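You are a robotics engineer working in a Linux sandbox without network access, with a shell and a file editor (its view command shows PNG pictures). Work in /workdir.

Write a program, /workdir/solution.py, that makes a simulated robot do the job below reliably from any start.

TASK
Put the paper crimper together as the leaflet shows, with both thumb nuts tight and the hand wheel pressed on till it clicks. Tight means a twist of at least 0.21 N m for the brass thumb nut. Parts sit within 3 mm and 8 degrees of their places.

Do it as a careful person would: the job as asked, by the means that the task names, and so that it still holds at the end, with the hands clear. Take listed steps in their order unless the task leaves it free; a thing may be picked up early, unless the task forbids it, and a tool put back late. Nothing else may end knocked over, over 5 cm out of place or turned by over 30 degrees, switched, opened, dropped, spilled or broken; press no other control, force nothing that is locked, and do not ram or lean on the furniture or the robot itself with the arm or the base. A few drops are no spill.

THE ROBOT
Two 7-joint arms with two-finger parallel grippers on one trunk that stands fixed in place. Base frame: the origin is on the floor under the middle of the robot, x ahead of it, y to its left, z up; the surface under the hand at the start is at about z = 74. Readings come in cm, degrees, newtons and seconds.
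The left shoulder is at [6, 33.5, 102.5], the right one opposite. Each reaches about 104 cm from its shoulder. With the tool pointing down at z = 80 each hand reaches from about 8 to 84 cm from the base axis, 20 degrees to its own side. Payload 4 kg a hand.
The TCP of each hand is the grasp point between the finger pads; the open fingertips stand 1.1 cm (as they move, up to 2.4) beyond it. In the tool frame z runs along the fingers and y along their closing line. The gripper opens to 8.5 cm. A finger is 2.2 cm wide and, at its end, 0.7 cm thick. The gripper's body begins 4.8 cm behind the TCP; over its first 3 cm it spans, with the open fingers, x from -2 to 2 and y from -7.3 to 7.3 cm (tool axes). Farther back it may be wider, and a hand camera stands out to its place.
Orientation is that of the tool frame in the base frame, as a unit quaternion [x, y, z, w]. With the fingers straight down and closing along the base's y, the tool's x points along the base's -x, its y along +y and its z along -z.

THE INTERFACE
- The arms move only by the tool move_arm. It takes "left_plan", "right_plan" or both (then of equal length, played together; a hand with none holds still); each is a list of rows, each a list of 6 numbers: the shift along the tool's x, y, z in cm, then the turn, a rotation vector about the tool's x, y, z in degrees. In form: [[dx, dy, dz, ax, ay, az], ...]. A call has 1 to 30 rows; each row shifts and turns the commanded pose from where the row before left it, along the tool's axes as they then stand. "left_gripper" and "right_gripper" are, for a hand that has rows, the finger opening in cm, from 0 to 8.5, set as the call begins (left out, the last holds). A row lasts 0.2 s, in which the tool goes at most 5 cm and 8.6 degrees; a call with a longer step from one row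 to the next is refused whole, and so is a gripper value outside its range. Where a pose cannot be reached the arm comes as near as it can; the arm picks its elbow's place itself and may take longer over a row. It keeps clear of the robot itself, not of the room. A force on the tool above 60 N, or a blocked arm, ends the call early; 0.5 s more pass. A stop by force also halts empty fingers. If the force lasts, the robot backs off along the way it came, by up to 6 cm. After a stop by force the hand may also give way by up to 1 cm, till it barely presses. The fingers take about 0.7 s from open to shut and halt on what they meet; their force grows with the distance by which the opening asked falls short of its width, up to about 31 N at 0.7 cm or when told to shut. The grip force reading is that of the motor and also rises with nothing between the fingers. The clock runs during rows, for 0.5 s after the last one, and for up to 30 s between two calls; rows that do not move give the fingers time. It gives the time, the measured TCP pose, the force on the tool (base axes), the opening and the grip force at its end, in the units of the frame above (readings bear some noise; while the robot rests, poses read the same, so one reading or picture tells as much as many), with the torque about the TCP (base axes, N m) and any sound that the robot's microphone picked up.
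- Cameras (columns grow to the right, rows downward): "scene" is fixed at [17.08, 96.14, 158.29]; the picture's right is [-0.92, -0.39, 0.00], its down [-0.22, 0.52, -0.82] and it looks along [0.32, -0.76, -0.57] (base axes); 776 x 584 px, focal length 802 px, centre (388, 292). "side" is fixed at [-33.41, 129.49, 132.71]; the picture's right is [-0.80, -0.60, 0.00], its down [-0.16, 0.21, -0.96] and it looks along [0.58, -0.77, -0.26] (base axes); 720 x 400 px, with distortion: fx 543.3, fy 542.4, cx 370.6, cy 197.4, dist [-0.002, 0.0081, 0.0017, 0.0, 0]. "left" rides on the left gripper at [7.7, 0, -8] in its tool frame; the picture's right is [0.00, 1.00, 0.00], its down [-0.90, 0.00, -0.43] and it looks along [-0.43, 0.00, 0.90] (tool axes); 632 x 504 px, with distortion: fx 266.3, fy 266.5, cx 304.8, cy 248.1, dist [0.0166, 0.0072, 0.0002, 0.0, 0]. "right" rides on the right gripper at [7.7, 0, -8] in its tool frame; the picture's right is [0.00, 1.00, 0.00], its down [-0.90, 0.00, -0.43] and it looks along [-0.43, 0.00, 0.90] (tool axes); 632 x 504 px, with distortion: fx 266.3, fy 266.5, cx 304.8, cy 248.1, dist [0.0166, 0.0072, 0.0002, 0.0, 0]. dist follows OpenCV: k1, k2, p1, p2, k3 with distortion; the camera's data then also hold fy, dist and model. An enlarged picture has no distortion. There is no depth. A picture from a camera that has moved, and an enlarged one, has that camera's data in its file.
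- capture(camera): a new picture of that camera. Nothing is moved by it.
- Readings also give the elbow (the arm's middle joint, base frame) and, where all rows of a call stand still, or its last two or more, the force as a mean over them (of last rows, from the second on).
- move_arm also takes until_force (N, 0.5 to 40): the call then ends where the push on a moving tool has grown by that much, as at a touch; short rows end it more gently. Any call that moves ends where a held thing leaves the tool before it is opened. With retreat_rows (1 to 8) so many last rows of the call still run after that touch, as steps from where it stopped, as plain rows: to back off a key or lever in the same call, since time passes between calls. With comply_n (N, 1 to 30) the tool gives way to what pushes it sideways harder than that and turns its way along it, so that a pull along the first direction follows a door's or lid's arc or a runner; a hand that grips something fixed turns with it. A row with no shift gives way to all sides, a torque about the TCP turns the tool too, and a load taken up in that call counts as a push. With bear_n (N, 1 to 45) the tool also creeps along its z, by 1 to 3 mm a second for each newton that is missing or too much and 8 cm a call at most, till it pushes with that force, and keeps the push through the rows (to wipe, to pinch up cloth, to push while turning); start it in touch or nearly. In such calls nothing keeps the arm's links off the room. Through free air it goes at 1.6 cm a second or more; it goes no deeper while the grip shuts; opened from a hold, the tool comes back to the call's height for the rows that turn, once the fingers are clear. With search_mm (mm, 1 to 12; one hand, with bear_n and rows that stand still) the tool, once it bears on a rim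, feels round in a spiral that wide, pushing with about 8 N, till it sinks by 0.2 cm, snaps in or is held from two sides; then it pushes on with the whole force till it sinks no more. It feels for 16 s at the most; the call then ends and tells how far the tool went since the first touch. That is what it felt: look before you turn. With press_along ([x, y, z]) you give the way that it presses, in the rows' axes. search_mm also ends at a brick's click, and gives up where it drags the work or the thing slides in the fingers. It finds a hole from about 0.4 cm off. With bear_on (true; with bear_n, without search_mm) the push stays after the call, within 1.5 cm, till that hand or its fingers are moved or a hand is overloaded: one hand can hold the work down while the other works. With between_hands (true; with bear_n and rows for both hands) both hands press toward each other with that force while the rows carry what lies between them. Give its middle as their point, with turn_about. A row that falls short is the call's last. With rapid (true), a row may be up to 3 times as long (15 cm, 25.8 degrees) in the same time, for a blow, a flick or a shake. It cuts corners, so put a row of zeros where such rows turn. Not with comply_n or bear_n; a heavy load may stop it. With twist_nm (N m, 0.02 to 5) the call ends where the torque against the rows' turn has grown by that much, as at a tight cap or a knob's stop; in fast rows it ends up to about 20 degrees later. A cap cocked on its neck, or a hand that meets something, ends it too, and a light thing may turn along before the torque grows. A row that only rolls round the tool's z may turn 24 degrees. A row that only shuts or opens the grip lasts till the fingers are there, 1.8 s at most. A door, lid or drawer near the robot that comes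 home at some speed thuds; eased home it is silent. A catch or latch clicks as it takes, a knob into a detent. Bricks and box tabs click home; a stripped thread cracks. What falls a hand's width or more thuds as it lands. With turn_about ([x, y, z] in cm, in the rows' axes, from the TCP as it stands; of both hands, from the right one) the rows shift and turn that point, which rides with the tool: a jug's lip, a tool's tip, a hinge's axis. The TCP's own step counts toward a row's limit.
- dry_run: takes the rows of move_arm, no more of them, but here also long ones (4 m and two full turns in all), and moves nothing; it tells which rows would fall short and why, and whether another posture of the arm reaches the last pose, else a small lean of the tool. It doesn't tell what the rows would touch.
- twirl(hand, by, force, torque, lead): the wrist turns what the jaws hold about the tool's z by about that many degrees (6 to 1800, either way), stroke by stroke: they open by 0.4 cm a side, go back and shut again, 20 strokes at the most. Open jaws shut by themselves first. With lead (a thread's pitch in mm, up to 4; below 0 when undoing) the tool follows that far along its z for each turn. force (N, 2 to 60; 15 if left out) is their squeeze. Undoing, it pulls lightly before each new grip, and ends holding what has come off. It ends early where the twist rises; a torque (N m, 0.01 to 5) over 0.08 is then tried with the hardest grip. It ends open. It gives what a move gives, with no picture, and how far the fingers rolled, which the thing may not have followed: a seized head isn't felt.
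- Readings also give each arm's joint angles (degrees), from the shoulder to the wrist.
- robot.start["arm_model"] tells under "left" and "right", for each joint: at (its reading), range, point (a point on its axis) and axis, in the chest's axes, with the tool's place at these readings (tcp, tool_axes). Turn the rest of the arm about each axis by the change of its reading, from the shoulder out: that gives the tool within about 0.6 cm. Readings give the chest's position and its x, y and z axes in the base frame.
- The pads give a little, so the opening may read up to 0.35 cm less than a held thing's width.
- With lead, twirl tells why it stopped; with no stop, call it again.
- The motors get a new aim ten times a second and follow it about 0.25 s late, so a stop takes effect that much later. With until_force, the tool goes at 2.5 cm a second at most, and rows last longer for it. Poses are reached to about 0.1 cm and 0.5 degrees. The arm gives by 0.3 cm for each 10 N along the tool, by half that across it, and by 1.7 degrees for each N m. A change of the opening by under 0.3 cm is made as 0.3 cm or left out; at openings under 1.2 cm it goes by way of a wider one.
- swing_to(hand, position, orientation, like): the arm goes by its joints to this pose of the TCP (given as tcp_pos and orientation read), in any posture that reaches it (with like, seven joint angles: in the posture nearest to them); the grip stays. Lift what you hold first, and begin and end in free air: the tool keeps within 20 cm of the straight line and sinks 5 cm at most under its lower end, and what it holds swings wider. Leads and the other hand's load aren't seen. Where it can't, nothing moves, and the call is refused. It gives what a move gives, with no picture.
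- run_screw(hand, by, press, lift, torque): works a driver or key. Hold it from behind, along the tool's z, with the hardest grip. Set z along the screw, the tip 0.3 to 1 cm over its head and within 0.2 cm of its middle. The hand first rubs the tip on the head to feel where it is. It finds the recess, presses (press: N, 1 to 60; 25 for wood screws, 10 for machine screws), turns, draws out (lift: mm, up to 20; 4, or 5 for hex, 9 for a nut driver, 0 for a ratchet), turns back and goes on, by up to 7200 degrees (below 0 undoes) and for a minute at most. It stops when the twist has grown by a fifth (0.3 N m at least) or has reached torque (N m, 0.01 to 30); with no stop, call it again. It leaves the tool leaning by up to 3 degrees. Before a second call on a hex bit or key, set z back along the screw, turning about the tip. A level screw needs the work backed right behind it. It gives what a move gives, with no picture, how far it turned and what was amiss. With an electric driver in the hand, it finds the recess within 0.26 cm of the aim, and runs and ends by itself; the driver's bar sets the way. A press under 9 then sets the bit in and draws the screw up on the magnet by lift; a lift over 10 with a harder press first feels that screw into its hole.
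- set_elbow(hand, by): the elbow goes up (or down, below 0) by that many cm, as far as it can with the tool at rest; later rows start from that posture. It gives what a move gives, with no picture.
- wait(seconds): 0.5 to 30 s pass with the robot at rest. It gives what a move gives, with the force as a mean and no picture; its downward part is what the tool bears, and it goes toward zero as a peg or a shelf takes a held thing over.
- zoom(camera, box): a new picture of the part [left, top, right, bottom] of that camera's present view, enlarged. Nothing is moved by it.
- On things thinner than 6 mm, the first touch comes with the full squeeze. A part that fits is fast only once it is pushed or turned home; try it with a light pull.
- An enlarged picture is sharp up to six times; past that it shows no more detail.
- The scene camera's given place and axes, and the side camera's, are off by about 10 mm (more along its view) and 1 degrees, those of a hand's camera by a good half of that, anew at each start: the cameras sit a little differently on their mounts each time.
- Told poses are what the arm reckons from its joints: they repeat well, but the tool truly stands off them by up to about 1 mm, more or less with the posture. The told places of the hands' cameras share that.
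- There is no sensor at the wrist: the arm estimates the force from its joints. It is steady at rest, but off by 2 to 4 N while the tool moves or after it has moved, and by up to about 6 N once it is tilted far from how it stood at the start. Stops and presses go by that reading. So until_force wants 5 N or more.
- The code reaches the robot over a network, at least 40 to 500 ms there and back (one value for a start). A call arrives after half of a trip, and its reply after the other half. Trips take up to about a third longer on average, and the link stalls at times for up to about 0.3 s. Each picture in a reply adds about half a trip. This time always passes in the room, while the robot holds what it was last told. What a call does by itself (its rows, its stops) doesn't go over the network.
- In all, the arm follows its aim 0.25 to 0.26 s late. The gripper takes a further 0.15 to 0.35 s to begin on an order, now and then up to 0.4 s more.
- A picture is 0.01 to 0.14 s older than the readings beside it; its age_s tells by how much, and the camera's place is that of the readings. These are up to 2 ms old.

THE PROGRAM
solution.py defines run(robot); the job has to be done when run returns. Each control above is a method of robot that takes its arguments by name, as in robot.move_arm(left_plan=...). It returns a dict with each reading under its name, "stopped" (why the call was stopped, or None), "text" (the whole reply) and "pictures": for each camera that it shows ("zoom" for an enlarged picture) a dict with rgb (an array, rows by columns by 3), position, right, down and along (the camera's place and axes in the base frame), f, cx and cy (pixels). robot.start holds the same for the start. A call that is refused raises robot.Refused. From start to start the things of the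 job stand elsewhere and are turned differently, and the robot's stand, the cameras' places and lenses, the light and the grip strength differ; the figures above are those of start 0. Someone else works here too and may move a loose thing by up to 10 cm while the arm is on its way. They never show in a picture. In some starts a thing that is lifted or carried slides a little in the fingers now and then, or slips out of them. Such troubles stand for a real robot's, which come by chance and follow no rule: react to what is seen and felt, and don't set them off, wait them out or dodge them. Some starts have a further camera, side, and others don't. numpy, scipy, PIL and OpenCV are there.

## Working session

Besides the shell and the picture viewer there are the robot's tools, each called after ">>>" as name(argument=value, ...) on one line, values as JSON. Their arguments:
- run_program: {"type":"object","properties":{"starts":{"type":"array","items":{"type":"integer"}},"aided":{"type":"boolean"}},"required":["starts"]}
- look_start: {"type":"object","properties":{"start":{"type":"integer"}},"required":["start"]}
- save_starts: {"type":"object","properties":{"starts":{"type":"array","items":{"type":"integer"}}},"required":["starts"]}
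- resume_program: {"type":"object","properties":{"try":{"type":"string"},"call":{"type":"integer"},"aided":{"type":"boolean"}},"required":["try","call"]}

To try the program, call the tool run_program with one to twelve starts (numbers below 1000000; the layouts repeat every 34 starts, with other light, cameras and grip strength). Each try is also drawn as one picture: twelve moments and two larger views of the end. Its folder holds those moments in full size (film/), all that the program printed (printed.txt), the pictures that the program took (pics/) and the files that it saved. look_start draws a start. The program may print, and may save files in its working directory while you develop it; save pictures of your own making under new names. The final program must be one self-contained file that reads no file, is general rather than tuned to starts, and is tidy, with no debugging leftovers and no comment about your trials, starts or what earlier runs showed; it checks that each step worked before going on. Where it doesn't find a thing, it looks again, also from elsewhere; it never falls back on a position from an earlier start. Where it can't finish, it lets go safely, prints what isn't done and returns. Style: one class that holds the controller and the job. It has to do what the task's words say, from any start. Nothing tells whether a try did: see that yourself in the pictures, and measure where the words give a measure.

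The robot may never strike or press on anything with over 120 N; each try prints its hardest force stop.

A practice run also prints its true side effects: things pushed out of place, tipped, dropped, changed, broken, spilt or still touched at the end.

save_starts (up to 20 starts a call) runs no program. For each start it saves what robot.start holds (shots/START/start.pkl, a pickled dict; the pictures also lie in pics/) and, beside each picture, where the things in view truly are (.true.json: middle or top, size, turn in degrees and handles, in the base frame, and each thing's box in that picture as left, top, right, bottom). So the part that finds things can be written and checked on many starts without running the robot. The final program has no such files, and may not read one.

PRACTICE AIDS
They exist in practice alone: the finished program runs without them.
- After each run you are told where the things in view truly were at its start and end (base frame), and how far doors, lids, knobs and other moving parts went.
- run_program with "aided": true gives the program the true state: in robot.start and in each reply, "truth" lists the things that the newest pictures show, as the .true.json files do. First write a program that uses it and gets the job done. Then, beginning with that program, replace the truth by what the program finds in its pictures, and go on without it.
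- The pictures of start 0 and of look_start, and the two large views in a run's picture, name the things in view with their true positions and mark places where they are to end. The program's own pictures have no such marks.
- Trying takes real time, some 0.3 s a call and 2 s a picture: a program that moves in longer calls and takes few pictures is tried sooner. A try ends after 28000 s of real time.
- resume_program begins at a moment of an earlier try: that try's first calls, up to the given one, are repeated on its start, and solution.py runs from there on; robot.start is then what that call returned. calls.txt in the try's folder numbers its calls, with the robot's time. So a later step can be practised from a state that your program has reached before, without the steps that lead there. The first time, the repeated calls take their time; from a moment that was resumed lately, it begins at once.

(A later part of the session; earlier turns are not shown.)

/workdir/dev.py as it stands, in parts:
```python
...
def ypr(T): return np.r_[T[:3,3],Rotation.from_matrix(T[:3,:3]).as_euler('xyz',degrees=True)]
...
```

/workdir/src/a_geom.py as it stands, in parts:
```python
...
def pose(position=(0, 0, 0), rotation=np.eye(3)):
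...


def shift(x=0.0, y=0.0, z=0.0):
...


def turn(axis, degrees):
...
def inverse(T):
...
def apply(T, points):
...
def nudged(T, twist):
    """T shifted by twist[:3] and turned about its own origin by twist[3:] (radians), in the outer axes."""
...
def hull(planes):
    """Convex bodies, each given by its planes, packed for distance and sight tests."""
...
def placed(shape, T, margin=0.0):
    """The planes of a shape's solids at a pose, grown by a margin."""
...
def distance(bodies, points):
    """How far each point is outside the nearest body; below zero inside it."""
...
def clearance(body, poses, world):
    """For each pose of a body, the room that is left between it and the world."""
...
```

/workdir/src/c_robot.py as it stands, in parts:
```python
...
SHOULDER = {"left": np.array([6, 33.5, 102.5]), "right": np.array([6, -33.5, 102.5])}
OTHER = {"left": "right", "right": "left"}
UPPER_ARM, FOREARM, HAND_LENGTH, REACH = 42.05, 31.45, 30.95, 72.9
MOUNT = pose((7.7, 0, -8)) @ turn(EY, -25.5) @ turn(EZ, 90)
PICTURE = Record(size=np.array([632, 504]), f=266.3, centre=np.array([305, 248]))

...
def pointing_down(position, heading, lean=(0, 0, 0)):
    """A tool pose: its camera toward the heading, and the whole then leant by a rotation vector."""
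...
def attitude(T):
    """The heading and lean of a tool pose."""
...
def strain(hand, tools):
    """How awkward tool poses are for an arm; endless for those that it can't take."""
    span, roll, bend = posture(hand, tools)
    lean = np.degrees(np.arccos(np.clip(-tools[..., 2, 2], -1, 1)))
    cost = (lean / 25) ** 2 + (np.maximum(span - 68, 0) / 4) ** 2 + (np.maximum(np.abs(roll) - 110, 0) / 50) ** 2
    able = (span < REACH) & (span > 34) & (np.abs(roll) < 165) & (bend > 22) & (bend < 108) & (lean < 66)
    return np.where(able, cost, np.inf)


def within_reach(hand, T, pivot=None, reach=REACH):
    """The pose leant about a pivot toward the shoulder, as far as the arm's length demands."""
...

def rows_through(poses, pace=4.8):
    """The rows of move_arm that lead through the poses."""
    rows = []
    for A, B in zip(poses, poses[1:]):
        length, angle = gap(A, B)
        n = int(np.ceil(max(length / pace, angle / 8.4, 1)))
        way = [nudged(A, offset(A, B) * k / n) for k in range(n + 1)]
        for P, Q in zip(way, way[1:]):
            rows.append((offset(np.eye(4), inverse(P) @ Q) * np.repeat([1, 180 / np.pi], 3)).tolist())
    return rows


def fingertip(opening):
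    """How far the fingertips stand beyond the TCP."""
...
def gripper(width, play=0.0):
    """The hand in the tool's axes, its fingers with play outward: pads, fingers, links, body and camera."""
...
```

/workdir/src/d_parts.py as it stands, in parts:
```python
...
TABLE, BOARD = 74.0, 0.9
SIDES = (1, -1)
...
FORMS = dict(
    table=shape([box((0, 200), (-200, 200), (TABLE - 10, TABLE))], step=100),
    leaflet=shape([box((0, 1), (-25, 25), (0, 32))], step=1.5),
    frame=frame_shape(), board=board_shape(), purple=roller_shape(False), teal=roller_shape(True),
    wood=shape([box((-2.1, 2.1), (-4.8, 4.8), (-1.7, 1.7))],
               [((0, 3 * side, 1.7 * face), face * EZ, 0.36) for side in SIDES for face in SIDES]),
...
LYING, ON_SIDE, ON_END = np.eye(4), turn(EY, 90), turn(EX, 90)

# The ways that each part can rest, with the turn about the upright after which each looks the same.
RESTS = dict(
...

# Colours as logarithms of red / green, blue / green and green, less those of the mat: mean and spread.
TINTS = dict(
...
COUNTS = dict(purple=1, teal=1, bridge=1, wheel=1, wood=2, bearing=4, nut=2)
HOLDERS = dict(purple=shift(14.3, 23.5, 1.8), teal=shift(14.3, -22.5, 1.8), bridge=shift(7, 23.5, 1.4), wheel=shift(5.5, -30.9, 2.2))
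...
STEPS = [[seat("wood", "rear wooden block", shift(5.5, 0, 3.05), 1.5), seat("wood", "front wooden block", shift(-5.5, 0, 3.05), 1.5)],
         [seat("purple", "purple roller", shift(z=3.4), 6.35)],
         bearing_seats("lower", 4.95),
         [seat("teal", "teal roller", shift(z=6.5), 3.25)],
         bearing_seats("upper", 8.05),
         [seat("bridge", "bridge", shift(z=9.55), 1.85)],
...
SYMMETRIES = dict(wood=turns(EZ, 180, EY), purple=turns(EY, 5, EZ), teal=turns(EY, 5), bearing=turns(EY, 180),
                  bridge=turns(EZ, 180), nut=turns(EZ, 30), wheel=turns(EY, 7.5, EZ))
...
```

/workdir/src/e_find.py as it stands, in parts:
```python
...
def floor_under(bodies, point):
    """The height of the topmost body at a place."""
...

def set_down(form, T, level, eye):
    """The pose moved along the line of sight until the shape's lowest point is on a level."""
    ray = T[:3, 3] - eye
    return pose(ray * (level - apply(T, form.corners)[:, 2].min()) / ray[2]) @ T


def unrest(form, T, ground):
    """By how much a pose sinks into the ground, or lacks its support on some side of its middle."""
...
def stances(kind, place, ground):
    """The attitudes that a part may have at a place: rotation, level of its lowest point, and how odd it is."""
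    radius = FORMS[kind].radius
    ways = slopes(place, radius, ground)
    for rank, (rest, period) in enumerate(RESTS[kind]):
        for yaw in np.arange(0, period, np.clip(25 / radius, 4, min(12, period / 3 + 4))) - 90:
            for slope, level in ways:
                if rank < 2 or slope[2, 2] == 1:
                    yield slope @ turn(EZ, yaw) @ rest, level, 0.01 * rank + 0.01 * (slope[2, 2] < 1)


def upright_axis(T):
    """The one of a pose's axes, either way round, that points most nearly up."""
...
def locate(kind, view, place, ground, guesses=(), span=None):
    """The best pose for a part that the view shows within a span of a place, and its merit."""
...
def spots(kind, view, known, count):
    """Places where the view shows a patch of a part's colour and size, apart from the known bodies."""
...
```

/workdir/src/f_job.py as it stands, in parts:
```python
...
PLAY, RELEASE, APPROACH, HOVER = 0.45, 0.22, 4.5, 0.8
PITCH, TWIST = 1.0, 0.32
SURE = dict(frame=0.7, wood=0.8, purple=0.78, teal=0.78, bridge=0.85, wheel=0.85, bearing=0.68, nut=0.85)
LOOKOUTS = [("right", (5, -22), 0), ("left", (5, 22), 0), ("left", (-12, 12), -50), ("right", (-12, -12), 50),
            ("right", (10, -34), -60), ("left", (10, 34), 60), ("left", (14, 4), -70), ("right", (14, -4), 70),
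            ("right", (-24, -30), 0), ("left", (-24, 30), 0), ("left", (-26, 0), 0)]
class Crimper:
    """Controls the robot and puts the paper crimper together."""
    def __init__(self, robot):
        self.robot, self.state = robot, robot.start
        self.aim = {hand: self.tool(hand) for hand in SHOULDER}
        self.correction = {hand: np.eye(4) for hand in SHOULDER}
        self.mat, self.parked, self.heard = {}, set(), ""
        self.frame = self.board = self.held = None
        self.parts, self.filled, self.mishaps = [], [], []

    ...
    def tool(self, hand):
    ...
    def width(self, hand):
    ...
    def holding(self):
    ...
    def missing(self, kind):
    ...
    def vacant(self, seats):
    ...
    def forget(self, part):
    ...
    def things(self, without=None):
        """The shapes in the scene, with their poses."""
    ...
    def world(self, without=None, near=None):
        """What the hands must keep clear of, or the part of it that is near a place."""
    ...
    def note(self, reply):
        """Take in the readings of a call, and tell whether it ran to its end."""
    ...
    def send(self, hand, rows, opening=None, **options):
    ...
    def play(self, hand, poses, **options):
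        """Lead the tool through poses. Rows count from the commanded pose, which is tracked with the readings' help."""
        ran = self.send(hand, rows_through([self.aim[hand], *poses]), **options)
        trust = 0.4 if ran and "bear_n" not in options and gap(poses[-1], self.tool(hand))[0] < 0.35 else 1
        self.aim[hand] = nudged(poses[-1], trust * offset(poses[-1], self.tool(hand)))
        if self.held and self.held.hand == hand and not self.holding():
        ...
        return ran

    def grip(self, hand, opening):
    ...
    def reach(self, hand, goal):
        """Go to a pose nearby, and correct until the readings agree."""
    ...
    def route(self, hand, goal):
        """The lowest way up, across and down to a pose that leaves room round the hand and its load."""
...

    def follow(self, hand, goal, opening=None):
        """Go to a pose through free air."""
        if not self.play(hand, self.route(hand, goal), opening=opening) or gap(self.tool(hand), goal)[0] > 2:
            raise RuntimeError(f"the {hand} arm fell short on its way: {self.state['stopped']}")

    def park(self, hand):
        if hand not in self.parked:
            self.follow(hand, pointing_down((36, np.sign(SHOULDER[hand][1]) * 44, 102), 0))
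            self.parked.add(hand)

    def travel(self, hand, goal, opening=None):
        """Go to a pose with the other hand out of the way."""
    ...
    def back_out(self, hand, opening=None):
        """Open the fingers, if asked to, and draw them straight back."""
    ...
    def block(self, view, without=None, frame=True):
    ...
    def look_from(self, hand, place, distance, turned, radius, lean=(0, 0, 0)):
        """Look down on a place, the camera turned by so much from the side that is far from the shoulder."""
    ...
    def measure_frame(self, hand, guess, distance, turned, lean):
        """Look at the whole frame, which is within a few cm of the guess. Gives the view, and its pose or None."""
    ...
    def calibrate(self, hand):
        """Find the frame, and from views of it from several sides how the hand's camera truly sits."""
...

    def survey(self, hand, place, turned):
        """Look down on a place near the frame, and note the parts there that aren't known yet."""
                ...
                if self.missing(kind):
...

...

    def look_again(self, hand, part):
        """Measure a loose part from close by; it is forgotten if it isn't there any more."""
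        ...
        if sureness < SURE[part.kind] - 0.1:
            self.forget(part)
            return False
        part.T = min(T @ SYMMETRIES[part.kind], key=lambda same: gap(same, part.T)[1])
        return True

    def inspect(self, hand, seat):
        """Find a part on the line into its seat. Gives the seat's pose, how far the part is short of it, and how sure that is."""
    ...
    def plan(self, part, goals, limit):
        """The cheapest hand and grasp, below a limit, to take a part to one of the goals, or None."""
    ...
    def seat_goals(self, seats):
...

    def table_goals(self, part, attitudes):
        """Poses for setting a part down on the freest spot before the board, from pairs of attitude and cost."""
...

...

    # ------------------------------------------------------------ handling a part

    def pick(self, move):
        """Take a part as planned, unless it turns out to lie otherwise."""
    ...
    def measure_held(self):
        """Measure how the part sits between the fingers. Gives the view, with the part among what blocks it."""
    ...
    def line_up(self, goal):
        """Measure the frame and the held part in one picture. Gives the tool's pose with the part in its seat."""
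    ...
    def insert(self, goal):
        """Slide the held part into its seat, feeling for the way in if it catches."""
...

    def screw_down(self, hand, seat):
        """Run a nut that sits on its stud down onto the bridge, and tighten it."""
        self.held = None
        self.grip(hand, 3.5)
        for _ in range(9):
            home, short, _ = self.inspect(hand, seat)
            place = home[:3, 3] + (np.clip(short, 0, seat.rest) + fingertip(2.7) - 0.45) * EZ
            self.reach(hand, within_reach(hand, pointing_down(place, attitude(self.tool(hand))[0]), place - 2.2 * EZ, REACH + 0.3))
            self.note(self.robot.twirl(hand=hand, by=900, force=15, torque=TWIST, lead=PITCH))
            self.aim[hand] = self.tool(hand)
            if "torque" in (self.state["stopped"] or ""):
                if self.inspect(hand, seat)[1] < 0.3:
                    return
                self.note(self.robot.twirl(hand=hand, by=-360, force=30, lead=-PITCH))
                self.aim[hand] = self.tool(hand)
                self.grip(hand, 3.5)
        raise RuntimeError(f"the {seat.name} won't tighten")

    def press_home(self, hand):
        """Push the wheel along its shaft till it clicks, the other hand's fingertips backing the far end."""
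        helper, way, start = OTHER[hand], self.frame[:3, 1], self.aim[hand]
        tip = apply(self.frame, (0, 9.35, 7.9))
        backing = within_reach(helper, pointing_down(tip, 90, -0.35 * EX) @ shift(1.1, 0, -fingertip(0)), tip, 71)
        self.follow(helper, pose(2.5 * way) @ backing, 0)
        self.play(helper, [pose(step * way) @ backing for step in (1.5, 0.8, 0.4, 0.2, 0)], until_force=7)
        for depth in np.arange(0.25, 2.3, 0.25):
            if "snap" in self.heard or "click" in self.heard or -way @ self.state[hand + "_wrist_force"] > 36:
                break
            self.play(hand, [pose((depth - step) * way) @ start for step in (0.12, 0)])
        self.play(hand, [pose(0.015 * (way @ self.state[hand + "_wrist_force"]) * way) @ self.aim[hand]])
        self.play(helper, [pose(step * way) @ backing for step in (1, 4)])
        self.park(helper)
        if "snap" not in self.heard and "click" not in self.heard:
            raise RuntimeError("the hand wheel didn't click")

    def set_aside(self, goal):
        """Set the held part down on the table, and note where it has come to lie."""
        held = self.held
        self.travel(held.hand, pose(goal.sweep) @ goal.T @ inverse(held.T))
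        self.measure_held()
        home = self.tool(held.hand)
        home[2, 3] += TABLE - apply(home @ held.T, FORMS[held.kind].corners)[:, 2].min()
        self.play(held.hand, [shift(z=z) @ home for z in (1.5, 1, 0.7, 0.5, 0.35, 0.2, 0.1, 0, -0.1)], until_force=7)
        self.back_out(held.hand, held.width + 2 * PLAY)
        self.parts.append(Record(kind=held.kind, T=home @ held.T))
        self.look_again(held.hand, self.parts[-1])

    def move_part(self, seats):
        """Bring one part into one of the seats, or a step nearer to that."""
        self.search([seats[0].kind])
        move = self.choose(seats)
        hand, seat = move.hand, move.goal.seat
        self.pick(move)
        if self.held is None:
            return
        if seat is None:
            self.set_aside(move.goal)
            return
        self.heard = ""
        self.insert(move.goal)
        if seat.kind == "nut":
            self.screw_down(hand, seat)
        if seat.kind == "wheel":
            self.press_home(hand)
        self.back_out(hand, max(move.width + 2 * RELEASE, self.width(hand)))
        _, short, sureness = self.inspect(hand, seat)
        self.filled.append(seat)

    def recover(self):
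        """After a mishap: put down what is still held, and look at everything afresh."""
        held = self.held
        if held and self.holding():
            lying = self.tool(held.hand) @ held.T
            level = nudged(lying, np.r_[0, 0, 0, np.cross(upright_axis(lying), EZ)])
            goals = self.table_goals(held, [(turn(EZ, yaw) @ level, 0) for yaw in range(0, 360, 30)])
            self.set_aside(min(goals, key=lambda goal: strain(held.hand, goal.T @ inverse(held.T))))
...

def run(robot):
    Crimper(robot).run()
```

```bash
cd /workdir; cp -r src src_012; python3 - <<'E'
import re
def sub(f,a,b,n=1):
    s=open(f).read(); assert s.count(a)>=1,(f,a); open(f,'w').write(s.replace(a,b) if n==0 else s.replace(a,b,n))
def between(f,a,b,new):
    s=open(f).read(); i=s.index(a); j=s.index(b,i); open(f,'w').write(s[:i]+new+s[j:])
R,D,F,J='src/c_robot.py','src/d_parts.py','src/e_find.py','src/f_job.py'
sub(R,'def rows_through(poses, pace=4.8):','def rows_through(poses, pace):')
sub(R,'''    able = (span < REACH) & (span > 34) & (np.abs(roll) < 165) & (bend > 22) & (bend < 108) & (lean < 66)
    return np.where(able, cost, np.inf)''','''    able = (span < REACH) & (span > 34) & (np.abs(roll) < 165) & (bend > 22) & (bend < 108) & (lean < 66)
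    lowest = (tools[..., 2, :] @ BULGES.T).min(-1)
    return np.where(able & (lowest > TABLE + 0.3), cost, np.inf)''')
sub(R,'''PICTURE = Record''','''BULGES = np.array([(x, side * y, z, 1) for x, y, z in ((11.2, 2.5, -6.6), (-8, 2.5, -8), (0, 7.4, -7)) for side in (-1, 1)])
PICTURE = Record''')
between(D,'# The ways that each part can rest','# Colours as','''# The ways that each part can rest: its attitude, the turn about the upright after which it looks the same,
# and how many regrasps it is from the rest out of which it goes to its seat.
RESTS = dict(
    frame=[(LYING, 180, 0)], purple=[(LYING, 180, 0)], teal=[(LYING, 360, 0)],
    bridge=[(LYING, 180, 0), (turn(EY, 180), 180, 1)],
    wood=[(LYING, 180, 0), (ON_SIDE, 180, 2), (ON_END, 180, 1)],
    nut=[(LYING, 30, 0), (turn(EX, 180), 30, 2), (ON_END, 360, 1)],
    bearing=[(LYING, 360, 0), (ON_SIDE, 360, 1), (ON_END, 180, 1), (inverse(ON_END), 180, 1)],
    wheel=[(LYING, 180, 1), (ON_END, 1, 0)])

''')
sub(F,'for rank, (rest, period) in enumerate','for rank, (rest, period, _) in enumerate')
sub(F,'''def set_down(''','''def landings(spot, eye, ground):
    """The places on the line of sight to a spot that are just above some surface."""
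    places, floors = [], []
    for place in np.linspace(spot, spot + (eye - spot) * 11 / (eye - spot)[2], 34):
        floor = floor_under(ground.bodies, place)
        if 0.4 < place[2] - floor < (2.1 if not places else 1.3) and all(abs(floor - other) > 0.8 for other in floors):
            places, floors = places + [place], floors + [floor]
    return places or [spot]


def set_down(''')
sub(J,'ran = self.send(hand, rows_through([self.aim[hand], *poses]), **options)','ran = self.send(hand, rows_through([self.aim[hand], *poses], 3 if self.held else 4.8), **options)')
sub(J,'''        self.mat, self.parked, self.heard = {}, set(), ""
        self.frame = self.board = self.held = None''','''        self.mat, self.parked, self.heard = {}, set(), ""
        self.frame = self.board = self.held = None
        self.lookouts = LOOKOUTS''')
between(J,'    def follow(','    def park(','''    def follow(self, hand, goal, opening=None):
        """Go to a pose through free air."""
        if opening and clearance(gripper(opening), self.tool(hand)[None], self.world())[0] < 0.3:
            self.back_out(hand)
        if not self.play(hand, self.route(hand, goal), opening=opening) or gap(self.tool(hand), goal)[0] > 2:
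            raise RuntimeError(f"the {hand} arm fell short on its way: {self.state['stopped']}")

''')
between(J,'    def survey(','    def look_again(','''    def survey(self, hand, place, turned, distance=42):
        """Look down on a place near the frame, and note the parts there that aren't known yet."""
        view = self.look_from(hand, apply(self.board, (*place, 0)), distance, turned, 0.52 * distance)
        for kind in filter(self.missing, COUNTS):
            known = [(form, T) for form, T in self.things() if form is FORMS[kind] or (kind == "bridge" and form is FORMS["frame"])]
            masked = hull(view.hand + [planes for form, T in known for planes in placed(form, T, 0.5)])
            for spot in spots(kind, view, masked, self.missing(kind) + 2):
                if self.missing(kind):
                    guesses, ground = [self.board @ HOLDERS[kind]] if kind in HOLDERS else [], self.world(near=spot)
                    T, sureness = max((locate(kind, view, place, ground, guesses) for place in landings(spot, view.camera[:3, 3], ground)),
                                      key=lambda result: result[1])
                    if sureness > SURE[kind] and all(gap(T, other)[0] > 1.5 for _, other in self.things()[4:]):
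                        self.parts.append(Record(kind=kind, T=T, seat=None))
                        self.block(view)

    def search(self, kinds):
        """Look from one place after another until no part of these kinds is missing."""
        for lookout in self.lookouts:
            if not any(self.missing(kind) for kind in kinds):
                return
            self.survey(*lookout)

''')
between(J,'    def table_goals(','    # ------------------------------------------------------------ handling','''    def table_goals(self, part, progress):
        """Poses for setting a part down on the freest spot before the board: nearer to the right way up, or as near as it is."""
        others = [other.T[:3, 3] for other in self.parts if other is not part] + [np.zeros(3)]
        spot = max(apply(self.board, [(-18, y, 0) for y in (0, -5, 5, -10, 10)]),
                   key=lambda spot: min(np.linalg.norm(others - spot, axis=1).min(), 11))
        now = max(RESTS[part.kind], key=lambda rest: ((rest[0] @ SYMMETRIES[part.kind])[:, 2, :3] @ part.T[2, :3]).max())[2]
        goals = []
        for rest, _, regrasps in RESTS[part.kind]:
            if regrasps < now if progress else regrasps == now:
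                angles = [7.5] + [15] * (regrasps == 0) + [60, 67.5, 75] * (progress and part.kind == "bridge")
                tips = [(EX, 0)] + [(axis, side * angle) for axis in (EX, EY) for side in SIDES for angle in angles]
                for (axis, angle), yaw in product(tips, range(0, 360, 45)):
                    T = pose(spot) @ turn(EZ, yaw) @ turn(axis, angle) @ rest
                    corners = apply(T, FORMS[part.kind].corners)
                    if np.ptp(corners[:, 0]) < 13:
                        goals.append(Record(T=shift(z=TABLE - corners[:, 2].min()) @ T, sweep=3 * EZ, seat=None,
                                            cost=3 * regrasps * progress + min(0.1 * abs(angle), 1 + 0.04 * abs(angle))))
        return goals

    def on_frame(self, part):
        return (np.abs(apply(inverse(self.frame), part.T[:3, 3])[:2]) < (8.5, 11.5)).all()

    def choose(self, seats):
        """The next move: a part straight to a seat, else turned over on the table, else out into the open or out of the way."""
        loose = [part for part in self.parts if part.kind == seats[0].kind]
        neighbours = [other for other in self.parts if other.kind != seats[0].kind and any(
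            gap(other.T, part.T)[0] < FORMS[other.kind].radius + FORMS[part.kind].radius + 2 for part in loose)]
        stages = list(product((list(filter(self.on_frame, loose)), loose), ("seat", "turn", "shift"))) + [(neighbours, "shift")]
        for parts, aim in stages:
            best = None
            for part in parts:
                goals = self.seat_goals([part.seat] if part.seat else seats) if aim == "seat" else self.table_goals(part, aim == "turn")
                best = goals and self.plan(part, goals, best.cost if best else 14 if aim == "seat" else 20) or best
            if best:
                return best
        raise RuntimeError(f"no {seats[0].name} is found within reach")

''')
sub(J,'''        self.forget(part)
        self.play(hand, [within_reach(hand, shift(z=step) @ tool) for step in (0.3, 0.8, 1.6, 2.8)])
''','''        self.forget(part)

    def lift(self, hand):
        self.play(hand, [within_reach(hand, shift(z=step) @ self.aim[hand]) for step in (0.3, 0.8, 1.6, 2.8)])
''')
between(J,'    def screw_down(','    def set_aside(','''    def screw_down(self, hand, seat):
        """Run a nut that sits on its stud down onto the bridge, and tighten it."""
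        self.held, twist = None, TWIST
        self.grip(hand, 3.5)
        for _ in range(9):
            home, short, sureness = self.inspect(hand, seat)
            if sureness < SURE["nut"] - 0.1:
                break
            place = home[:3, 3] + (np.clip(short, 0, seat.rest) + fingertip(2.7) - 0.45) * EZ
            self.reach(hand, within_reach(hand, pointing_down(place, attitude(self.tool(hand))[0]), place - 2.2 * EZ, REACH + 0.3))
            if self.twirl(hand, 900, torque=twist):
                if self.inspect(hand, seat)[1] < 0.25:
                    return
                self.twirl(hand, -360)
                self.grip(hand, 3.5)
            elif short < 0.15:
                twist = max(twist - 0.03, LEAST_TWIST)
        self.back_out(hand)
        raise RuntimeError(f"the {seat.name} won't tighten")

    def twirl(self, hand, degrees, **options):
        """Turn a nut, and tell whether it has taken the torque asked for."""
        self.note(self.robot.twirl(hand=hand, by=degrees, lead=PITCH * np.sign(degrees), **options))
        self.aim[hand] = self.tool(hand)
        return "torque asked" in (self.state["stopped"] or "")

    def clicked(self):
        return "snap" in self.heard or "click" in self.heard

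    def press_home(self, hand, goal):
        """Push the wheel along its shaft till it clicks, the other hand's fingertips backing the far end."""
        helper, way, start = OTHER[hand], self.frame[:3, 1], self.aim[hand]
        tip = apply(self.frame, (0, 9.35, 7.9))
        backing = within_reach(helper, pointing_down(tip, 90, -0.35 * EX) @ shift(1.1, 0, -fingertip(0)), tip, 71)
        self.follow(helper, pose(2.5 * way) @ backing, 0)
        self.play(helper, [pose(step * way) @ backing for step in (1.5, 0.8, 0.4, 0.2, 0)], until_force=7)
        for depth in np.arange(0.25, 2.3, 0.25):
            if self.clicked() or -way @ self.state[hand + "_wrist_force"] > 36:
                break
            self.play(hand, [pose((depth - step) * way) @ start for step in (0.12, 0)])
        self.play(hand, [pose(0.02 * (way @ self.state[hand + "_wrist_force"]) * way) @ self.tool(hand)])
        self.play(helper, [pose(step * way) @ backing for step in (1, 4)])
        self.park(helper)
        if not self.clicked():
            raise RuntimeError("the hand wheel didn't click")
        # The push has shifted the roller within its play; drawing it back to the middle also tries the wheel's hold.
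        excess = np.clip(way @ (self.tool(hand) - self.line_up(goal))[:3, 3], 0, 0.3)
        self.play(hand, [pose(-share * excess * way) @ self.tool(hand) for share in (0.5, 1)], until_force=8)

''')
between(J,'    def set_aside(','def run(robot)','''    def set_aside(self, goal):
        """Set the held part down on the table, and note where it has come to lie."""
        held = self.held
        self.travel(held.hand, pose(goal.sweep) @ goal.T @ inverse(held.T))
        self.measure_held()
        home = self.tool(held.hand)
        home[2, 3] += TABLE - apply(home @ held.T, FORMS[held.kind].corners)[:, 2].min()
        self.play(held.hand, [shift(z=z) @ home for z in (1.5, 1, 0.7, 0.5, 0.35, 0.2, 0.1, 0, -0.1)], until_force=7)
        self.back_out(held.hand, held.width + 2 * PLAY)
        self.parts.append(Record(kind=held.kind, T=home @ held.T, seat=None))
        self.look_again(held.hand, self.parts[-1])

    def move_part(self, seats):
        """Bring one part into one of the seats, or a step nearer to that."""
        self.search([seats[0].kind])
        move = self.choose(seats)
        hand, seat = move.hand, move.goal.seat
        self.pick(move)
        if self.held is None:
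            return
        if seat is None:
            self.lift(hand)
            self.set_aside(move.goal)
            return
        if not (move.part.seat and seat.rest):
            self.lift(hand)
            self.insert(move.goal)
        if seat.kind == "nut":
            self.screw_down(hand, seat)
        if seat.kind == "wheel":
            self.press_home(hand, move.goal)
        self.back_out(hand, max(move.width + 2 * RELEASE, self.width(hand)))
        _, short, sureness = self.inspect(hand, seat)
        if (short > 0.3 or sureness < SEATED) and not (seat.kind == "wheel" and self.clicked()):
            raise RuntimeError(f"the {seat.name} doesn't sit in its place")
        self.filled.append(seat)

    # ------------------------------------------------------------ mishaps

    def let_go(self):
        """Put down what is still held, or leave it where it sits in the frame, and draw the hands back."""
        held, self.held = self.held, self.held if self.held and self.holding() else None
        if held:
            part = Record(kind=held.kind, T=self.tool(held.hand) @ held.T)
            place = apply(inverse(self.board), part.T[:3, 3])
            self.lookouts = [(hand, place[:2], turned, 32) for hand, turned in ((held.hand, 0), (OTHER[held.hand], 1))] + LOOKOUTS
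            if self.held is None:
                self.back_out(held.hand)
            elif any(seat.kind == held.kind and gap(part.T, self.frame @ seat.T)[0] < seat.entry - 0.3 for step in STEPS for seat in step):
                self.back_out(held.hand, held.width + 2 * RELEASE)
            else:
                goals = self.table_goals(part, False)
                self.set_aside(min(goals, key=lambda goal: goal.cost + strain(held.hand, goal.T @ inverse(held.T))))

    def recover(self, seats):
        """After a mishap: look afresh at the frame, at the seats of this step and at the loose parts."""
        self.let_go()
        self.parts = []
        for seat in self.vacant(seats):
            hand = "left" if seat.T[1, 3] > 0 else "right"
            frame = self.measure_frame(hand, self.frame, 26, 1, -0.3)[1]
            if frame is not None and (gap(frame, self.frame)[0] > 0.3 or gap(frame, self.frame)[1] > 1):
                self.frame = frame
            home, short, sureness = self.inspect(hand, seat)
            if seat.kind == "wheel" and self.clicked() or sureness > SURE[seat.kind] and short < 0.25 and not seat.rest:
                self.filled.append(seat)
            elif sureness > SURE[seat.kind]:
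                self.parts.append(Record(kind=seat.kind, T=pose(short * self.frame[:3, :3] @ seat.way) @ home, seat=seat))
        self.search(COUNTS)

    # ------------------------------------------------------------ the job as a whole

    def fit_parts(self, seats):
        """Fill the seats of one step of the leaflet."""
        self.heard, upset = "", False
        for _ in range(10 * len(seats)):
            try:
                if upset:
                    self.recover(seats)
                if self.vacant(seats):
                    self.move_part(self.vacant(seats))
                upset = False
            except (RuntimeError, self.robot.Refused) as trouble:
                print("Looking again, because", trouble)
                upset = True
            if not self.vacant(seats):
                return
        raise RuntimeError("there were too many mishaps")

    def prepare(self):
        for hand, place, turned in LOOKOUTS[:2]:
            self.calibrate(hand)
            self.survey(hand, place, turned)
        self.search(COUNTS)

    def run(self):
        self.prepare()
        for seats in STEPS:
            if self.vacant(seats):
                self.fit_parts(seats)
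        for hand in SHOULDER:
            self.park(hand)


''')
sub(J,'PITCH, TWIST = 1.0, 0.32\n','PITCH, TWIST, LEAST_TWIST = 1.0, 0.33, 0.27\nSEATED = 0.6\n')
E
cat t13.py
```

```text
from dev import *
import time
def truth_parts(s):
    th={}
    for f in glob.glob(f'shots/{s}/pics/*.true.json'):
        for o in json.load(open(f))['things']: th[(o['name'],tuple(o['centre']))]=o
    F=shift(*(np.array([o for o in th.values() if 'frame' in o['name']][0]['centre'])-[0,0,5.5])); parts=[]
    for o in th.values():
        n=o['name']; c=np.array(o['centre'])
        for k in HOLDERS:
            if k in n: parts.append(Record(kind=k,T=F@HOLDERS[k],seat=None))
        for k in('wood','bearing','nut'):
            if k in n:
                R=turn(EZ,o['yaw']-90)
                if o['tilt']==90: R=R@ON_SIDE
                elif o['tilt']:
                    l=c[:2]-F[:2,3]-[4.5,0]; ax=np.argmax(np.abs(l)-[14,36]); R=turn(np.cross(EZ,np.eye(3)[ax]*np.sign(l[ax])),o['tilt'])@R
                T=pose(c)@R; lo=apply(T,FORMS[k].corners)[:,2].min(); T[2,3]+=(74 if lo<74.45 else 74.9)-lo
                parts.append(Record(kind=k,T=T,seat=None))
    return F,parts
def desc(m):
    G=m.part.T@m.symmetry@m.grasp; P=m.goal.T@m.grasp; f=lambda T:'%.0f/%.0f/%.0f l%.0f'%(*posture(m.hand,T),np.degrees(np.arccos(min(1,-T[2,2]))))
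    return f"{m.goal.seat.name if m.goal.seat else 'TABLE '+m.part.kind:26s} {m.hand[0]} c{m.cost:.1f} w{m.width} pick {f(G)} put {f(P)} tcp {np.round(m.grasp[:3,3],1)} cam {np.round(P[:2,0],1)}"
if __name__=='__main__':
  t=time.time(); print({k:len(grasps(k).costs) for k in PINCHES},time.time()-t)
  for s in map(int,sys.argv[1:]):
    c=Crimper(Record(start={h+k:v for h in SHOULDER for k,v in (('_tcp_pos',[0,0,0]),('_orientation',[0,1,0,0]))})); c.frame,c.parts=truth_parts(s); c.board=c.frame; print('==',s,c.frame[:2,3])
    for seats in STEPS:
        for _ in range(7):
            vac=c.vacant(seats)
            if not vac: break
            t=time.time(); m=c.choose(vac)
            if m is None: print('NONE',vac[0].name,round(time.time()-t,1)); break
            print(desc(m),round(time.time()-t,1),'s')
            T=m.goal.T
            if m.goal.seat: c.filled.append(m.goal.seat); c.forget(m.part)
            else:
                T=nudged(T,np.r_[0,0,0,np.cross(upright_axis(T),EZ)]); T[2,3]+=74-apply(T,FORMS[m.part.kind].corners)[:,2].min()
            m.part.T=T; c.parked={OTHER[m.hand]}
```

```bash
cd /workdir; cat > t15.py <<'E'
from t13 import *
rng=np.random.default_rng(int(sys.argv[1]))
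def job(F):
    c=Crimper(Record(start={h+k:v for h in SHOULDER for k,v in (('_tcp_pos',[0,0,0]),('_orientation',[0,1,0,0]))})); c.frame=c.board=F; return c
kinds=sys.argv[3:] or list(COUNTS)
for n in range(int(sys.argv[2])):
  for kind in kinds:
    for ri,(rest,_,_) in enumerate(RESTS[kind]):
        c=job(shift(rng.choice([54.5,59.5,64.5,69.5]),rng.choice([-6.5,1,8.5]),74.9))
        steps=[i for i,s in enumerate(STEPS) if s[0].kind==kind]; st=rng.choice(steps)
        c.filled=[s for S in STEPS[:st] for s in S]; seats=[STEPS[st][rng.integers(len(STEPS[st]))]]; c.filled+=[s for s in STEPS[st] if s is not seats[0]]
        W=c.world()
        while True:
            p=apply(c.frame,(rng.uniform(-20,16),rng.uniform(-38,38),0)); T=pose(p)@turn(EZ,rng.uniform(0,360))@rest
            lev=floor_under(W.bodies,p); T[2,3]+=lev-apply(T,FORMS[kind].corners)[:,2].min()
            if lev<76.5 and unrest(FORMS[kind],T,W)<0.01 and distance(hull(placed(FORMS[kind],T)),W.points).min()>-0.05: break
        c.parts=[Record(kind=kind,T=T,seat=None)]; out=[]; t=time.time(); ok=False
        for _ in range(5):
            try: m=c.choose(seats)
            except RuntimeError as e: out.append('NONE'); break
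            out.append(f"{'S' if m.goal.seat else 'T'}{m.hand[0]}{m.cost:.0f}")
            if m.goal.seat: ok=True; break
            G=m.goal.T; G=nudged(G,np.r_[0,0,0,np.cross(upright_axis(G) if kind!='bridge' else G[:3,2]*np.sign(G[2,2]),EZ)])
            for _ in range(3): G=nudged(G,np.r_[0,0,0,np.cross(upright_axis(G) if kind!='bridge' else G[:3,2]*np.sign(G[2,2]),EZ)])
            G[2,3]+=74-apply(G,FORMS[kind].corners)[:,2].min(); m.part.T=G
        print('ok  ' if ok else 'FAIL',kind,ri,seats[0].name[:11],c.frame[:2,3],np.round(p[:2]-c.frame[:2,3]),round(ypr(T)[5]),*out,f'{time.time()-t:.0f}s',flush=True)
E
export OMP_NUM_THREADS=1 OPENBLAS_NUM_THREADS=1; (timeout 500 python3 t15.py 1 4 > o1.txt 2>&1 &  timeout 500 python3 t15.py 2 4 > o2.txt 2>&1; wait); cat o1.txt o2.txt | sort -k2,3 -s | cut -c1-110
```

```text
ok   bearing 0 lower left  [64.5 -6.5] [-5.  7.] 9 Sl1 1s
ok   bearing 0 lower left  [54.5  1. ] [-14.   1.] 52 Sl1 1s
ok   bearing 0 lower left  [54.5 -6.5] [-17. -17.] -153 Sl1 0s
ok   bearing 0 lower right [69.5  1. ] [  1. -28.] -102 Sr2 0s
ok   bearing 0 upper left  [69.5 -6.5] [-16. -34.] -7 Sr1 1s
ok   bearing 0 lower right [59.5  8.5] [-13.  -2.] 65 Sr1 1s
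ok   bearing 0 lower right [69.5 -6.5] [-2. 34.] -80 Sl4 0s
ok   bearing 0 upper left  [69.5  8.5] [ 10. -25.] -89 Tr1 Sl1 1s
ok   bearing 1 upper left  [69.5  1. ] [ 10. -33.] 0 Tr6 Sl1 1s
ok   bearing 1 upper right [69.5  8.5] [-15. -35.] 0 Tr6 Sl1 1s
ok   bearing 1 upper left  [54.5 -6.5] [-15.  23.] 0 Tr6 Sl1 1s
ok   bearing 1 upper right [64.5 -6.5] [13. 27.] 0 Tr8 Sr1 1s
ok   bearing 1 lower left  [54.5  1. ] [-18.  -8.] 0 Tr7 Sl1 1s
ok   bearing 1 upper right [59.5  8.5] [-20.  30.] 0 Tl7 Sr1 1s
ok   bearing 1 lower left  [59.5  1. ] [13. 24.] 0 Tl6 Sl1 1s
ok   bearing 1 upper right [64.5  8.5] [ -5. -29.] 0 Tl6 Sr1 1s
ok   bearing 2 lower left  [69.5  1. ] [-9. 15.] 64 Tr6 Sl1 1s
ok   bearing 2 lower right [59.5  8.5] [-4. 35.] -17 Sr7 0s
ok   bearing 2 lower left  [59.5  8.5] [-13. -19.] 178 Sl7 0s
ok   bearing 2 lower left  [59.5 -6.5] [-14.  20.] 113 Sl7 0s
ok   bearing 2 upper right [59.5  8.5] [-15. -22.] 159 Sr8 0s
ok   bearing 2 lower left  [69.5 -6.5] [-18.  -2.] -54 Sl7 0s
ok   bearing 2 upper left  [69.5  1. ] [ 9. 38.] 13 Sl9 0s
ok   bearing 3 lower right [59.5  1. ] [ 3. -9.] -99 Tr1 Tr7 Sr1 3s
ok   bearing 3 upper left  [64.5 -6.5] [10. 33.] 8 Tl6 Sl1 1s
ok   bearing 3 upper left  [64.5  1. ] [ -1. -22.] -80 Tl7 Sl1 1s
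ok   bearing 3 lower left  [69.5  1. ] [ 13. -38.] 58 Tr3 Tr7 Sl1 3s
ok   bearing 3 lower left  [54.5  8.5] [-18. -22.] -157 Tr7 Sl1 1s
ok   bearing 3 upper right [54.5  8.5] [-11.   8.] 157 Tr1 Tl7 Sr1 3s
ok   bearing 3 upper right [54.5  1. ] [10. 12.] 80 Tr8 Sl1 1s
ok   bearing 3 lower left  [54.5  8.5] [  6. -17.] -69 Tl6 Sl1 2s
ok   bridge 0 bridge [59.5  8.5] [-19.   2.] 165 Sl1 0s
ok   bridge 0 bridge [64.5  1. ] [-9. 20.] -171 Sl1 0s
ok   bridge 0 bridge [54.5 -6.5] [ -3. -31.] -133 Sr1 0s
ok   bridge 0 bridge [64.5  1. ] [  3. -17.] -104 Sr1 0s
ok   bridge 0 bridge [54.5  1. ] [-4. 30.] -139 Sl1 0s
ok   bridge 0 bridge [59.5 -6.5] [-3. 24.] 42 Sl1 0s
ok   bridge 0 bridge [59.5 -6.5] [  7. -24.] 108 Sr1 0s
ok   bridge 0 bridge [69.5  8.5] [-20.  31.] 85 Sl1 0s
ok   nut 0 right thumb [54.5  1. ] [-4. 28.] -132 Sl0 0s
ok   nut 0 left thumb  [64.5 -6.5] [ -7. -31.] -144 Sr0 0s
ok   nut 0 left thumb  [59.5  8.5] [13.  1.] 109 Sl1 0s
ok   nut 0 right thumb [64.5  1. ] [ -6. -16.] -13 Sr0 0s
ok   nut 0 right thumb [64.5  8.5] [-18. -24.] 164 Sl1 0s
ok   nut 0 left thumb  [69.5  1. ] [-18. -25.] 129 Tr0 Sl0 0s
ok   nut 0 right thumb [64.5  1. ] [-7. 30.] 118 Sl4 0s
ok   nut 0 left thumb  [64.5  8.5] [-13.   1.] -140 Sl1 0s
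ok   nut 2 left thumb  [59.5 -6.5] [-11. -32.] 93 Tr0 Tr7 Sr0 0s
ok   nut 2 left thumb  [59.5 -6.5] [-19. -32.] 78 Tr7 Sr0 0s
ok   nut 2 right thumb [59.5 -6.5] [ 9. 32.] -121 Tl7 Sr0 0s
ok   nut 2 right thumb [64.5  1. ] [  9. -17.] -134 Tr0 Tr7 Sr0 0s
ok   nut 2 right thumb [69.5  8.5] [  2. -31.] 92 Tr0 Tr7 Sl5 0s
ok   nut 2 left thumb  [54.5 -6.5] [ 14. -11.] -128 Tr0 Tl7 Sr0 0s
ok   nut 2 right thumb [64.5  8.5] [-18.   3.] -116 Tr7 Sl1 0s
ok   nut 2 right thumb [64.5  1. ] [-18.  12.] -75 Tr7 Sr0 0s
ok   purple 0 purple roll [59.5  1. ] [  8. -15.] 163 Sr0 1s
ok   purple 0 purple roll [69.5  8.5] [ 1. 26.] -98 Sl1 0s
ok   purple 0 purple roll [59.5  1. ] [-3. 29.] 114 Sl0 0s
ok   purple 0 purple roll [59.5 -6.5] [-16.  35.] -111 Sl1 0s
ok   purple 0 purple roll [69.5 -6.5] [ 2. 17.] 68 Sr2 1s
ok   purple 0 purple roll [54.5  1. ] [ 0. 16.] 69 Sl0 1s
ok   purple 0 purple roll [54.5 -6.5] [14.  9.] 57 Sr1 1s
ok   purple 0 purple roll [64.5 -6.5] [  2. -27.] 109 Sr1 1s
ok   teal 0 teal roller [69.5 -6.5] [ -1. -17.] 58 Sr0 0s
ok   teal 0 teal roller [64.5  1. ] [ 8. 22.] -87 Sl0 0s
ok   teal 0 teal roller [64.5 -6.5] [13.  9.] 42 Sl1 0s
ok   teal 0 teal roller [64.5  8.5] [-16.  -2.] -130 Sl0 0s
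ok   teal 0 teal roller [69.5 -6.5] [  8. -14.] -27 Sr0 0s
ok   teal 0 teal roller [59.5  1. ] [13. 13.] 74 Sl1 0s
ok   teal 0 teal roller [69.5 -6.5] [-18. -16.] 116 Sr0 0s
ok   teal 0 teal roller [59.5  1. ] [ 13. -19.] 59 Sr1 0s
ok   wheel 0 hand wheel [64.5  8.5] [ 5. 22.] 69 Tl6 Sr7 1s
ok   wheel 0 hand wheel [64.5  8.5] [ -4. -22.] -34 Sr0 1s
ok   wheel 0 hand wheel [59.5  8.5] [ 4. 15.] 59 Sr7 1s
ok   wheel 0 hand wheel [69.5 -6.5] [-18.  14.] 158 Sr0 1s
ok   wheel 0 hand wheel [64.5 -6.5] [10. -9.] -9 Sr1 1s
ok   wheel 0 hand wheel [54.5  8.5] [-14.   1.] -116 Sr0 1s
ok   wheel 0 hand wheel [59.5 -6.5] [ -4. -21.] -38 Sr0 1s
ok   wheel 0 hand wheel [59.5 -6.5] [-1. 38.] -157 Sr9 0s
ok   wheel 1 hand wheel [64.5  8.5] [-13. -32.] -52 Sr7 0s
ok   wheel 1 hand wheel [69.5 -6.5] [-18.  35.] -128 Sr7 0s
ok   wheel 1 hand wheel [59.5  1. ] [  5. -15.] -175 Sr7 1s
ok   wheel 1 hand wheel [54.5  1. ] [-16. -23.] 24 Sr8 0s
ok   wheel 1 hand wheel [54.5 -6.5] [-4. 16.] 124 Sr7 1s
ok   wheel 1 hand wheel [54.5 -6.5] [-18. -13.] -92 Sr8 0s
ok   wood 0 front woode [64.5  8.5] [ -3. -17.] 3 Sr0 0s
ok   wood 0 rear wooden [64.5  1. ] [  8. -19.] 27 Sr1 0s
ok   wood 0 rear wooden [69.5  8.5] [15. -3.] -59 Tr4 Sl2 0s
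ok   wood 0 front woode [59.5 -6.5] [ -1. -26.] 99 Sr0 0s
ok   wood 0 rear wooden [69.5 -6.5] [ 10. -30.] 162 Sr4 0s
ok   wood 0 rear wooden [69.5  8.5] [-19.  22.] -98 Sl2 0s
ok   wood 0 rear wooden [54.5  1. ] [-9. 17.] 38 Sl0 0s
ok   wood 0 rear wooden [69.5 -6.5] [  2. -18.] 98 Sr2 0s
ok   wood 1 front woode [69.5  8.5] [ 6. 26.] 0 Tl12 Sr8 0s
ok   wood 1 front woode [59.5  8.5] [-1. 21.] 0 Tl10 Tr7 Sl0 1s
ok   wood 1 rear wooden [59.5  1. ] [-18. -22.] 0 Tr10 Sl9 1s
ok   wood 1 rear wooden [59.5  8.5] [-3. 23.] 0 Tl10 Tr7 Sl0 1s
ok   wood 1 rear wooden [54.5  1. ] [7. 6.] 0 Tr13 Sl9 0s
ok   wood 1 front woode [69.5  1. ] [-17.  19.] 0 Tr10 Tl7 Sl0 1s
ok   wood 1 rear wooden [54.5  1. ] [-6. 17.] 0 Tr12 Sl9 1s
ok   wood 1 rear wooden [54.5 -6.5] [13. 11.] 0 Tl10 Tl7 Sl0 1s
ok   wood 2 front woode [59.5 -6.5] [ 9. 35.] 54 Tl7 Sl0 0s
ok   wood 2 front woode [69.5  1. ] [-13.  13.] -155 Tr7 Sl0 1s
ok   wood 2 rear wooden [64.5  8.5] [ -7. -34.] -130 Tr7 Sl0 0s
ok   wood 2 front woode [54.5  1. ] [-13. -30.] 142 Sl8 0s
ok   wood 2 front woode [54.5  1. ] [-18. -15.] -26 Sl9 0s
ok   wood 2 front woode [64.5  8.5] [-2. 30.] 88 Tl9 Sl0 0s
ok   wood 2 front woode [64.5  8.5] [-3. 12.] -164 Sl9 1s
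ok   wood 2 front woode [54.5 -6.5] [ -7. -18.] 8 Sr9 1s
<sys>:0: UserWarning: Gimbal lock detected. Setting third angle to zero since it is not possible to uniquely d
<sys>:0: UserWarning: Gimbal lock detected. Setting third angle to zero since it is not possible to uniquely d
FAIL bearing 2 lower left  [64.5 -6.5] [-4.  7.] -4 NONE 3s
FAIL bridge 1 bridge [59.5 -6.5] [-2. 19.] -127 Tl1 Tl1 Tl1 Tl1 Tl1 2s
FAIL bridge 1 bridge [69.5 -6.5] [-2. 36.] -77 Tl1 Tl1 Tl1 Tl1 Tl1 1s
FAIL bridge 1 bridge [64.5  1. ] [-19.  23.] 103 Tl1 Tl1 Tl1 Tl1 Tl1 1s
FAIL bridge 1 bridge [64.5 -6.5] [  2. -35.] -147 Tr2 Tl1 Tl1 Tl1 Tl1 1s
FAIL bridge 1 bridge [54.5  8.5] [ -1. -22.] -144 Tl1 Tl1 Tl1 Tl1 Tl1 1s
FAIL bridge 1 bridge [54.5  8.5] [ -5. -16.] 54 NONE 0s
FAIL bridge 1 bridge [59.5 -6.5] [ 10. -34.] 8 Tr1 Tl1 Tl1 Tl1 Tl1 1s
FAIL bridge 1 bridge [59.5 -6.5] [7. 9.] 68 NONE 0s
FAIL nut 1 left thumb  [54.5  8.5] [ -0. -23.] -1 Tr0 Tl0 Tl0 Tl0 Tl0 1s
FAIL nut 1 right thumb [54.5 -6.5] [-5. 14.] 56 Tr0 Tl0 Tl0 Tl0 Tl0 1s
FAIL nut 1 left thumb  [54.5 -6.5] [-19.  25.] 19 Tr0 Tl0 Tl0 Tl0 Tl0 1s
FAIL nut 1 right thumb [59.5 -6.5] [15. 20.] -105 Tl1 Tl0 Tl0 Tl0 Tl0 1s
FAIL nut 1 right thumb [54.5  8.5] [11. 22.] 19 Tl0 Tl0 Tl0 Tl0 Tl0 1s
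FAIL nut 1 left thumb  [64.5 -6.5] [-18.   9.] 177 Tl0 Tl0 Tl0 Tl0 Tl0 1s
FAIL nut 1 left thumb  [54.5 -6.5] [-16.  28.] 148 Tr0 Tl0 Tl0 Tl0 Tl0 1s
FAIL nut 1 left thumb  [59.5  8.5] [-17.   6.] 124 Tl0 Tl0 Tl0 Tl0 Tl0 1s
FAIL wheel 1 hand wheel [59.5 -6.5] [11.  8.] -70 NONE 1s
FAIL wheel 1 hand wheel [69.5  1. ] [ 8. -7.] 71 NONE 2s
```

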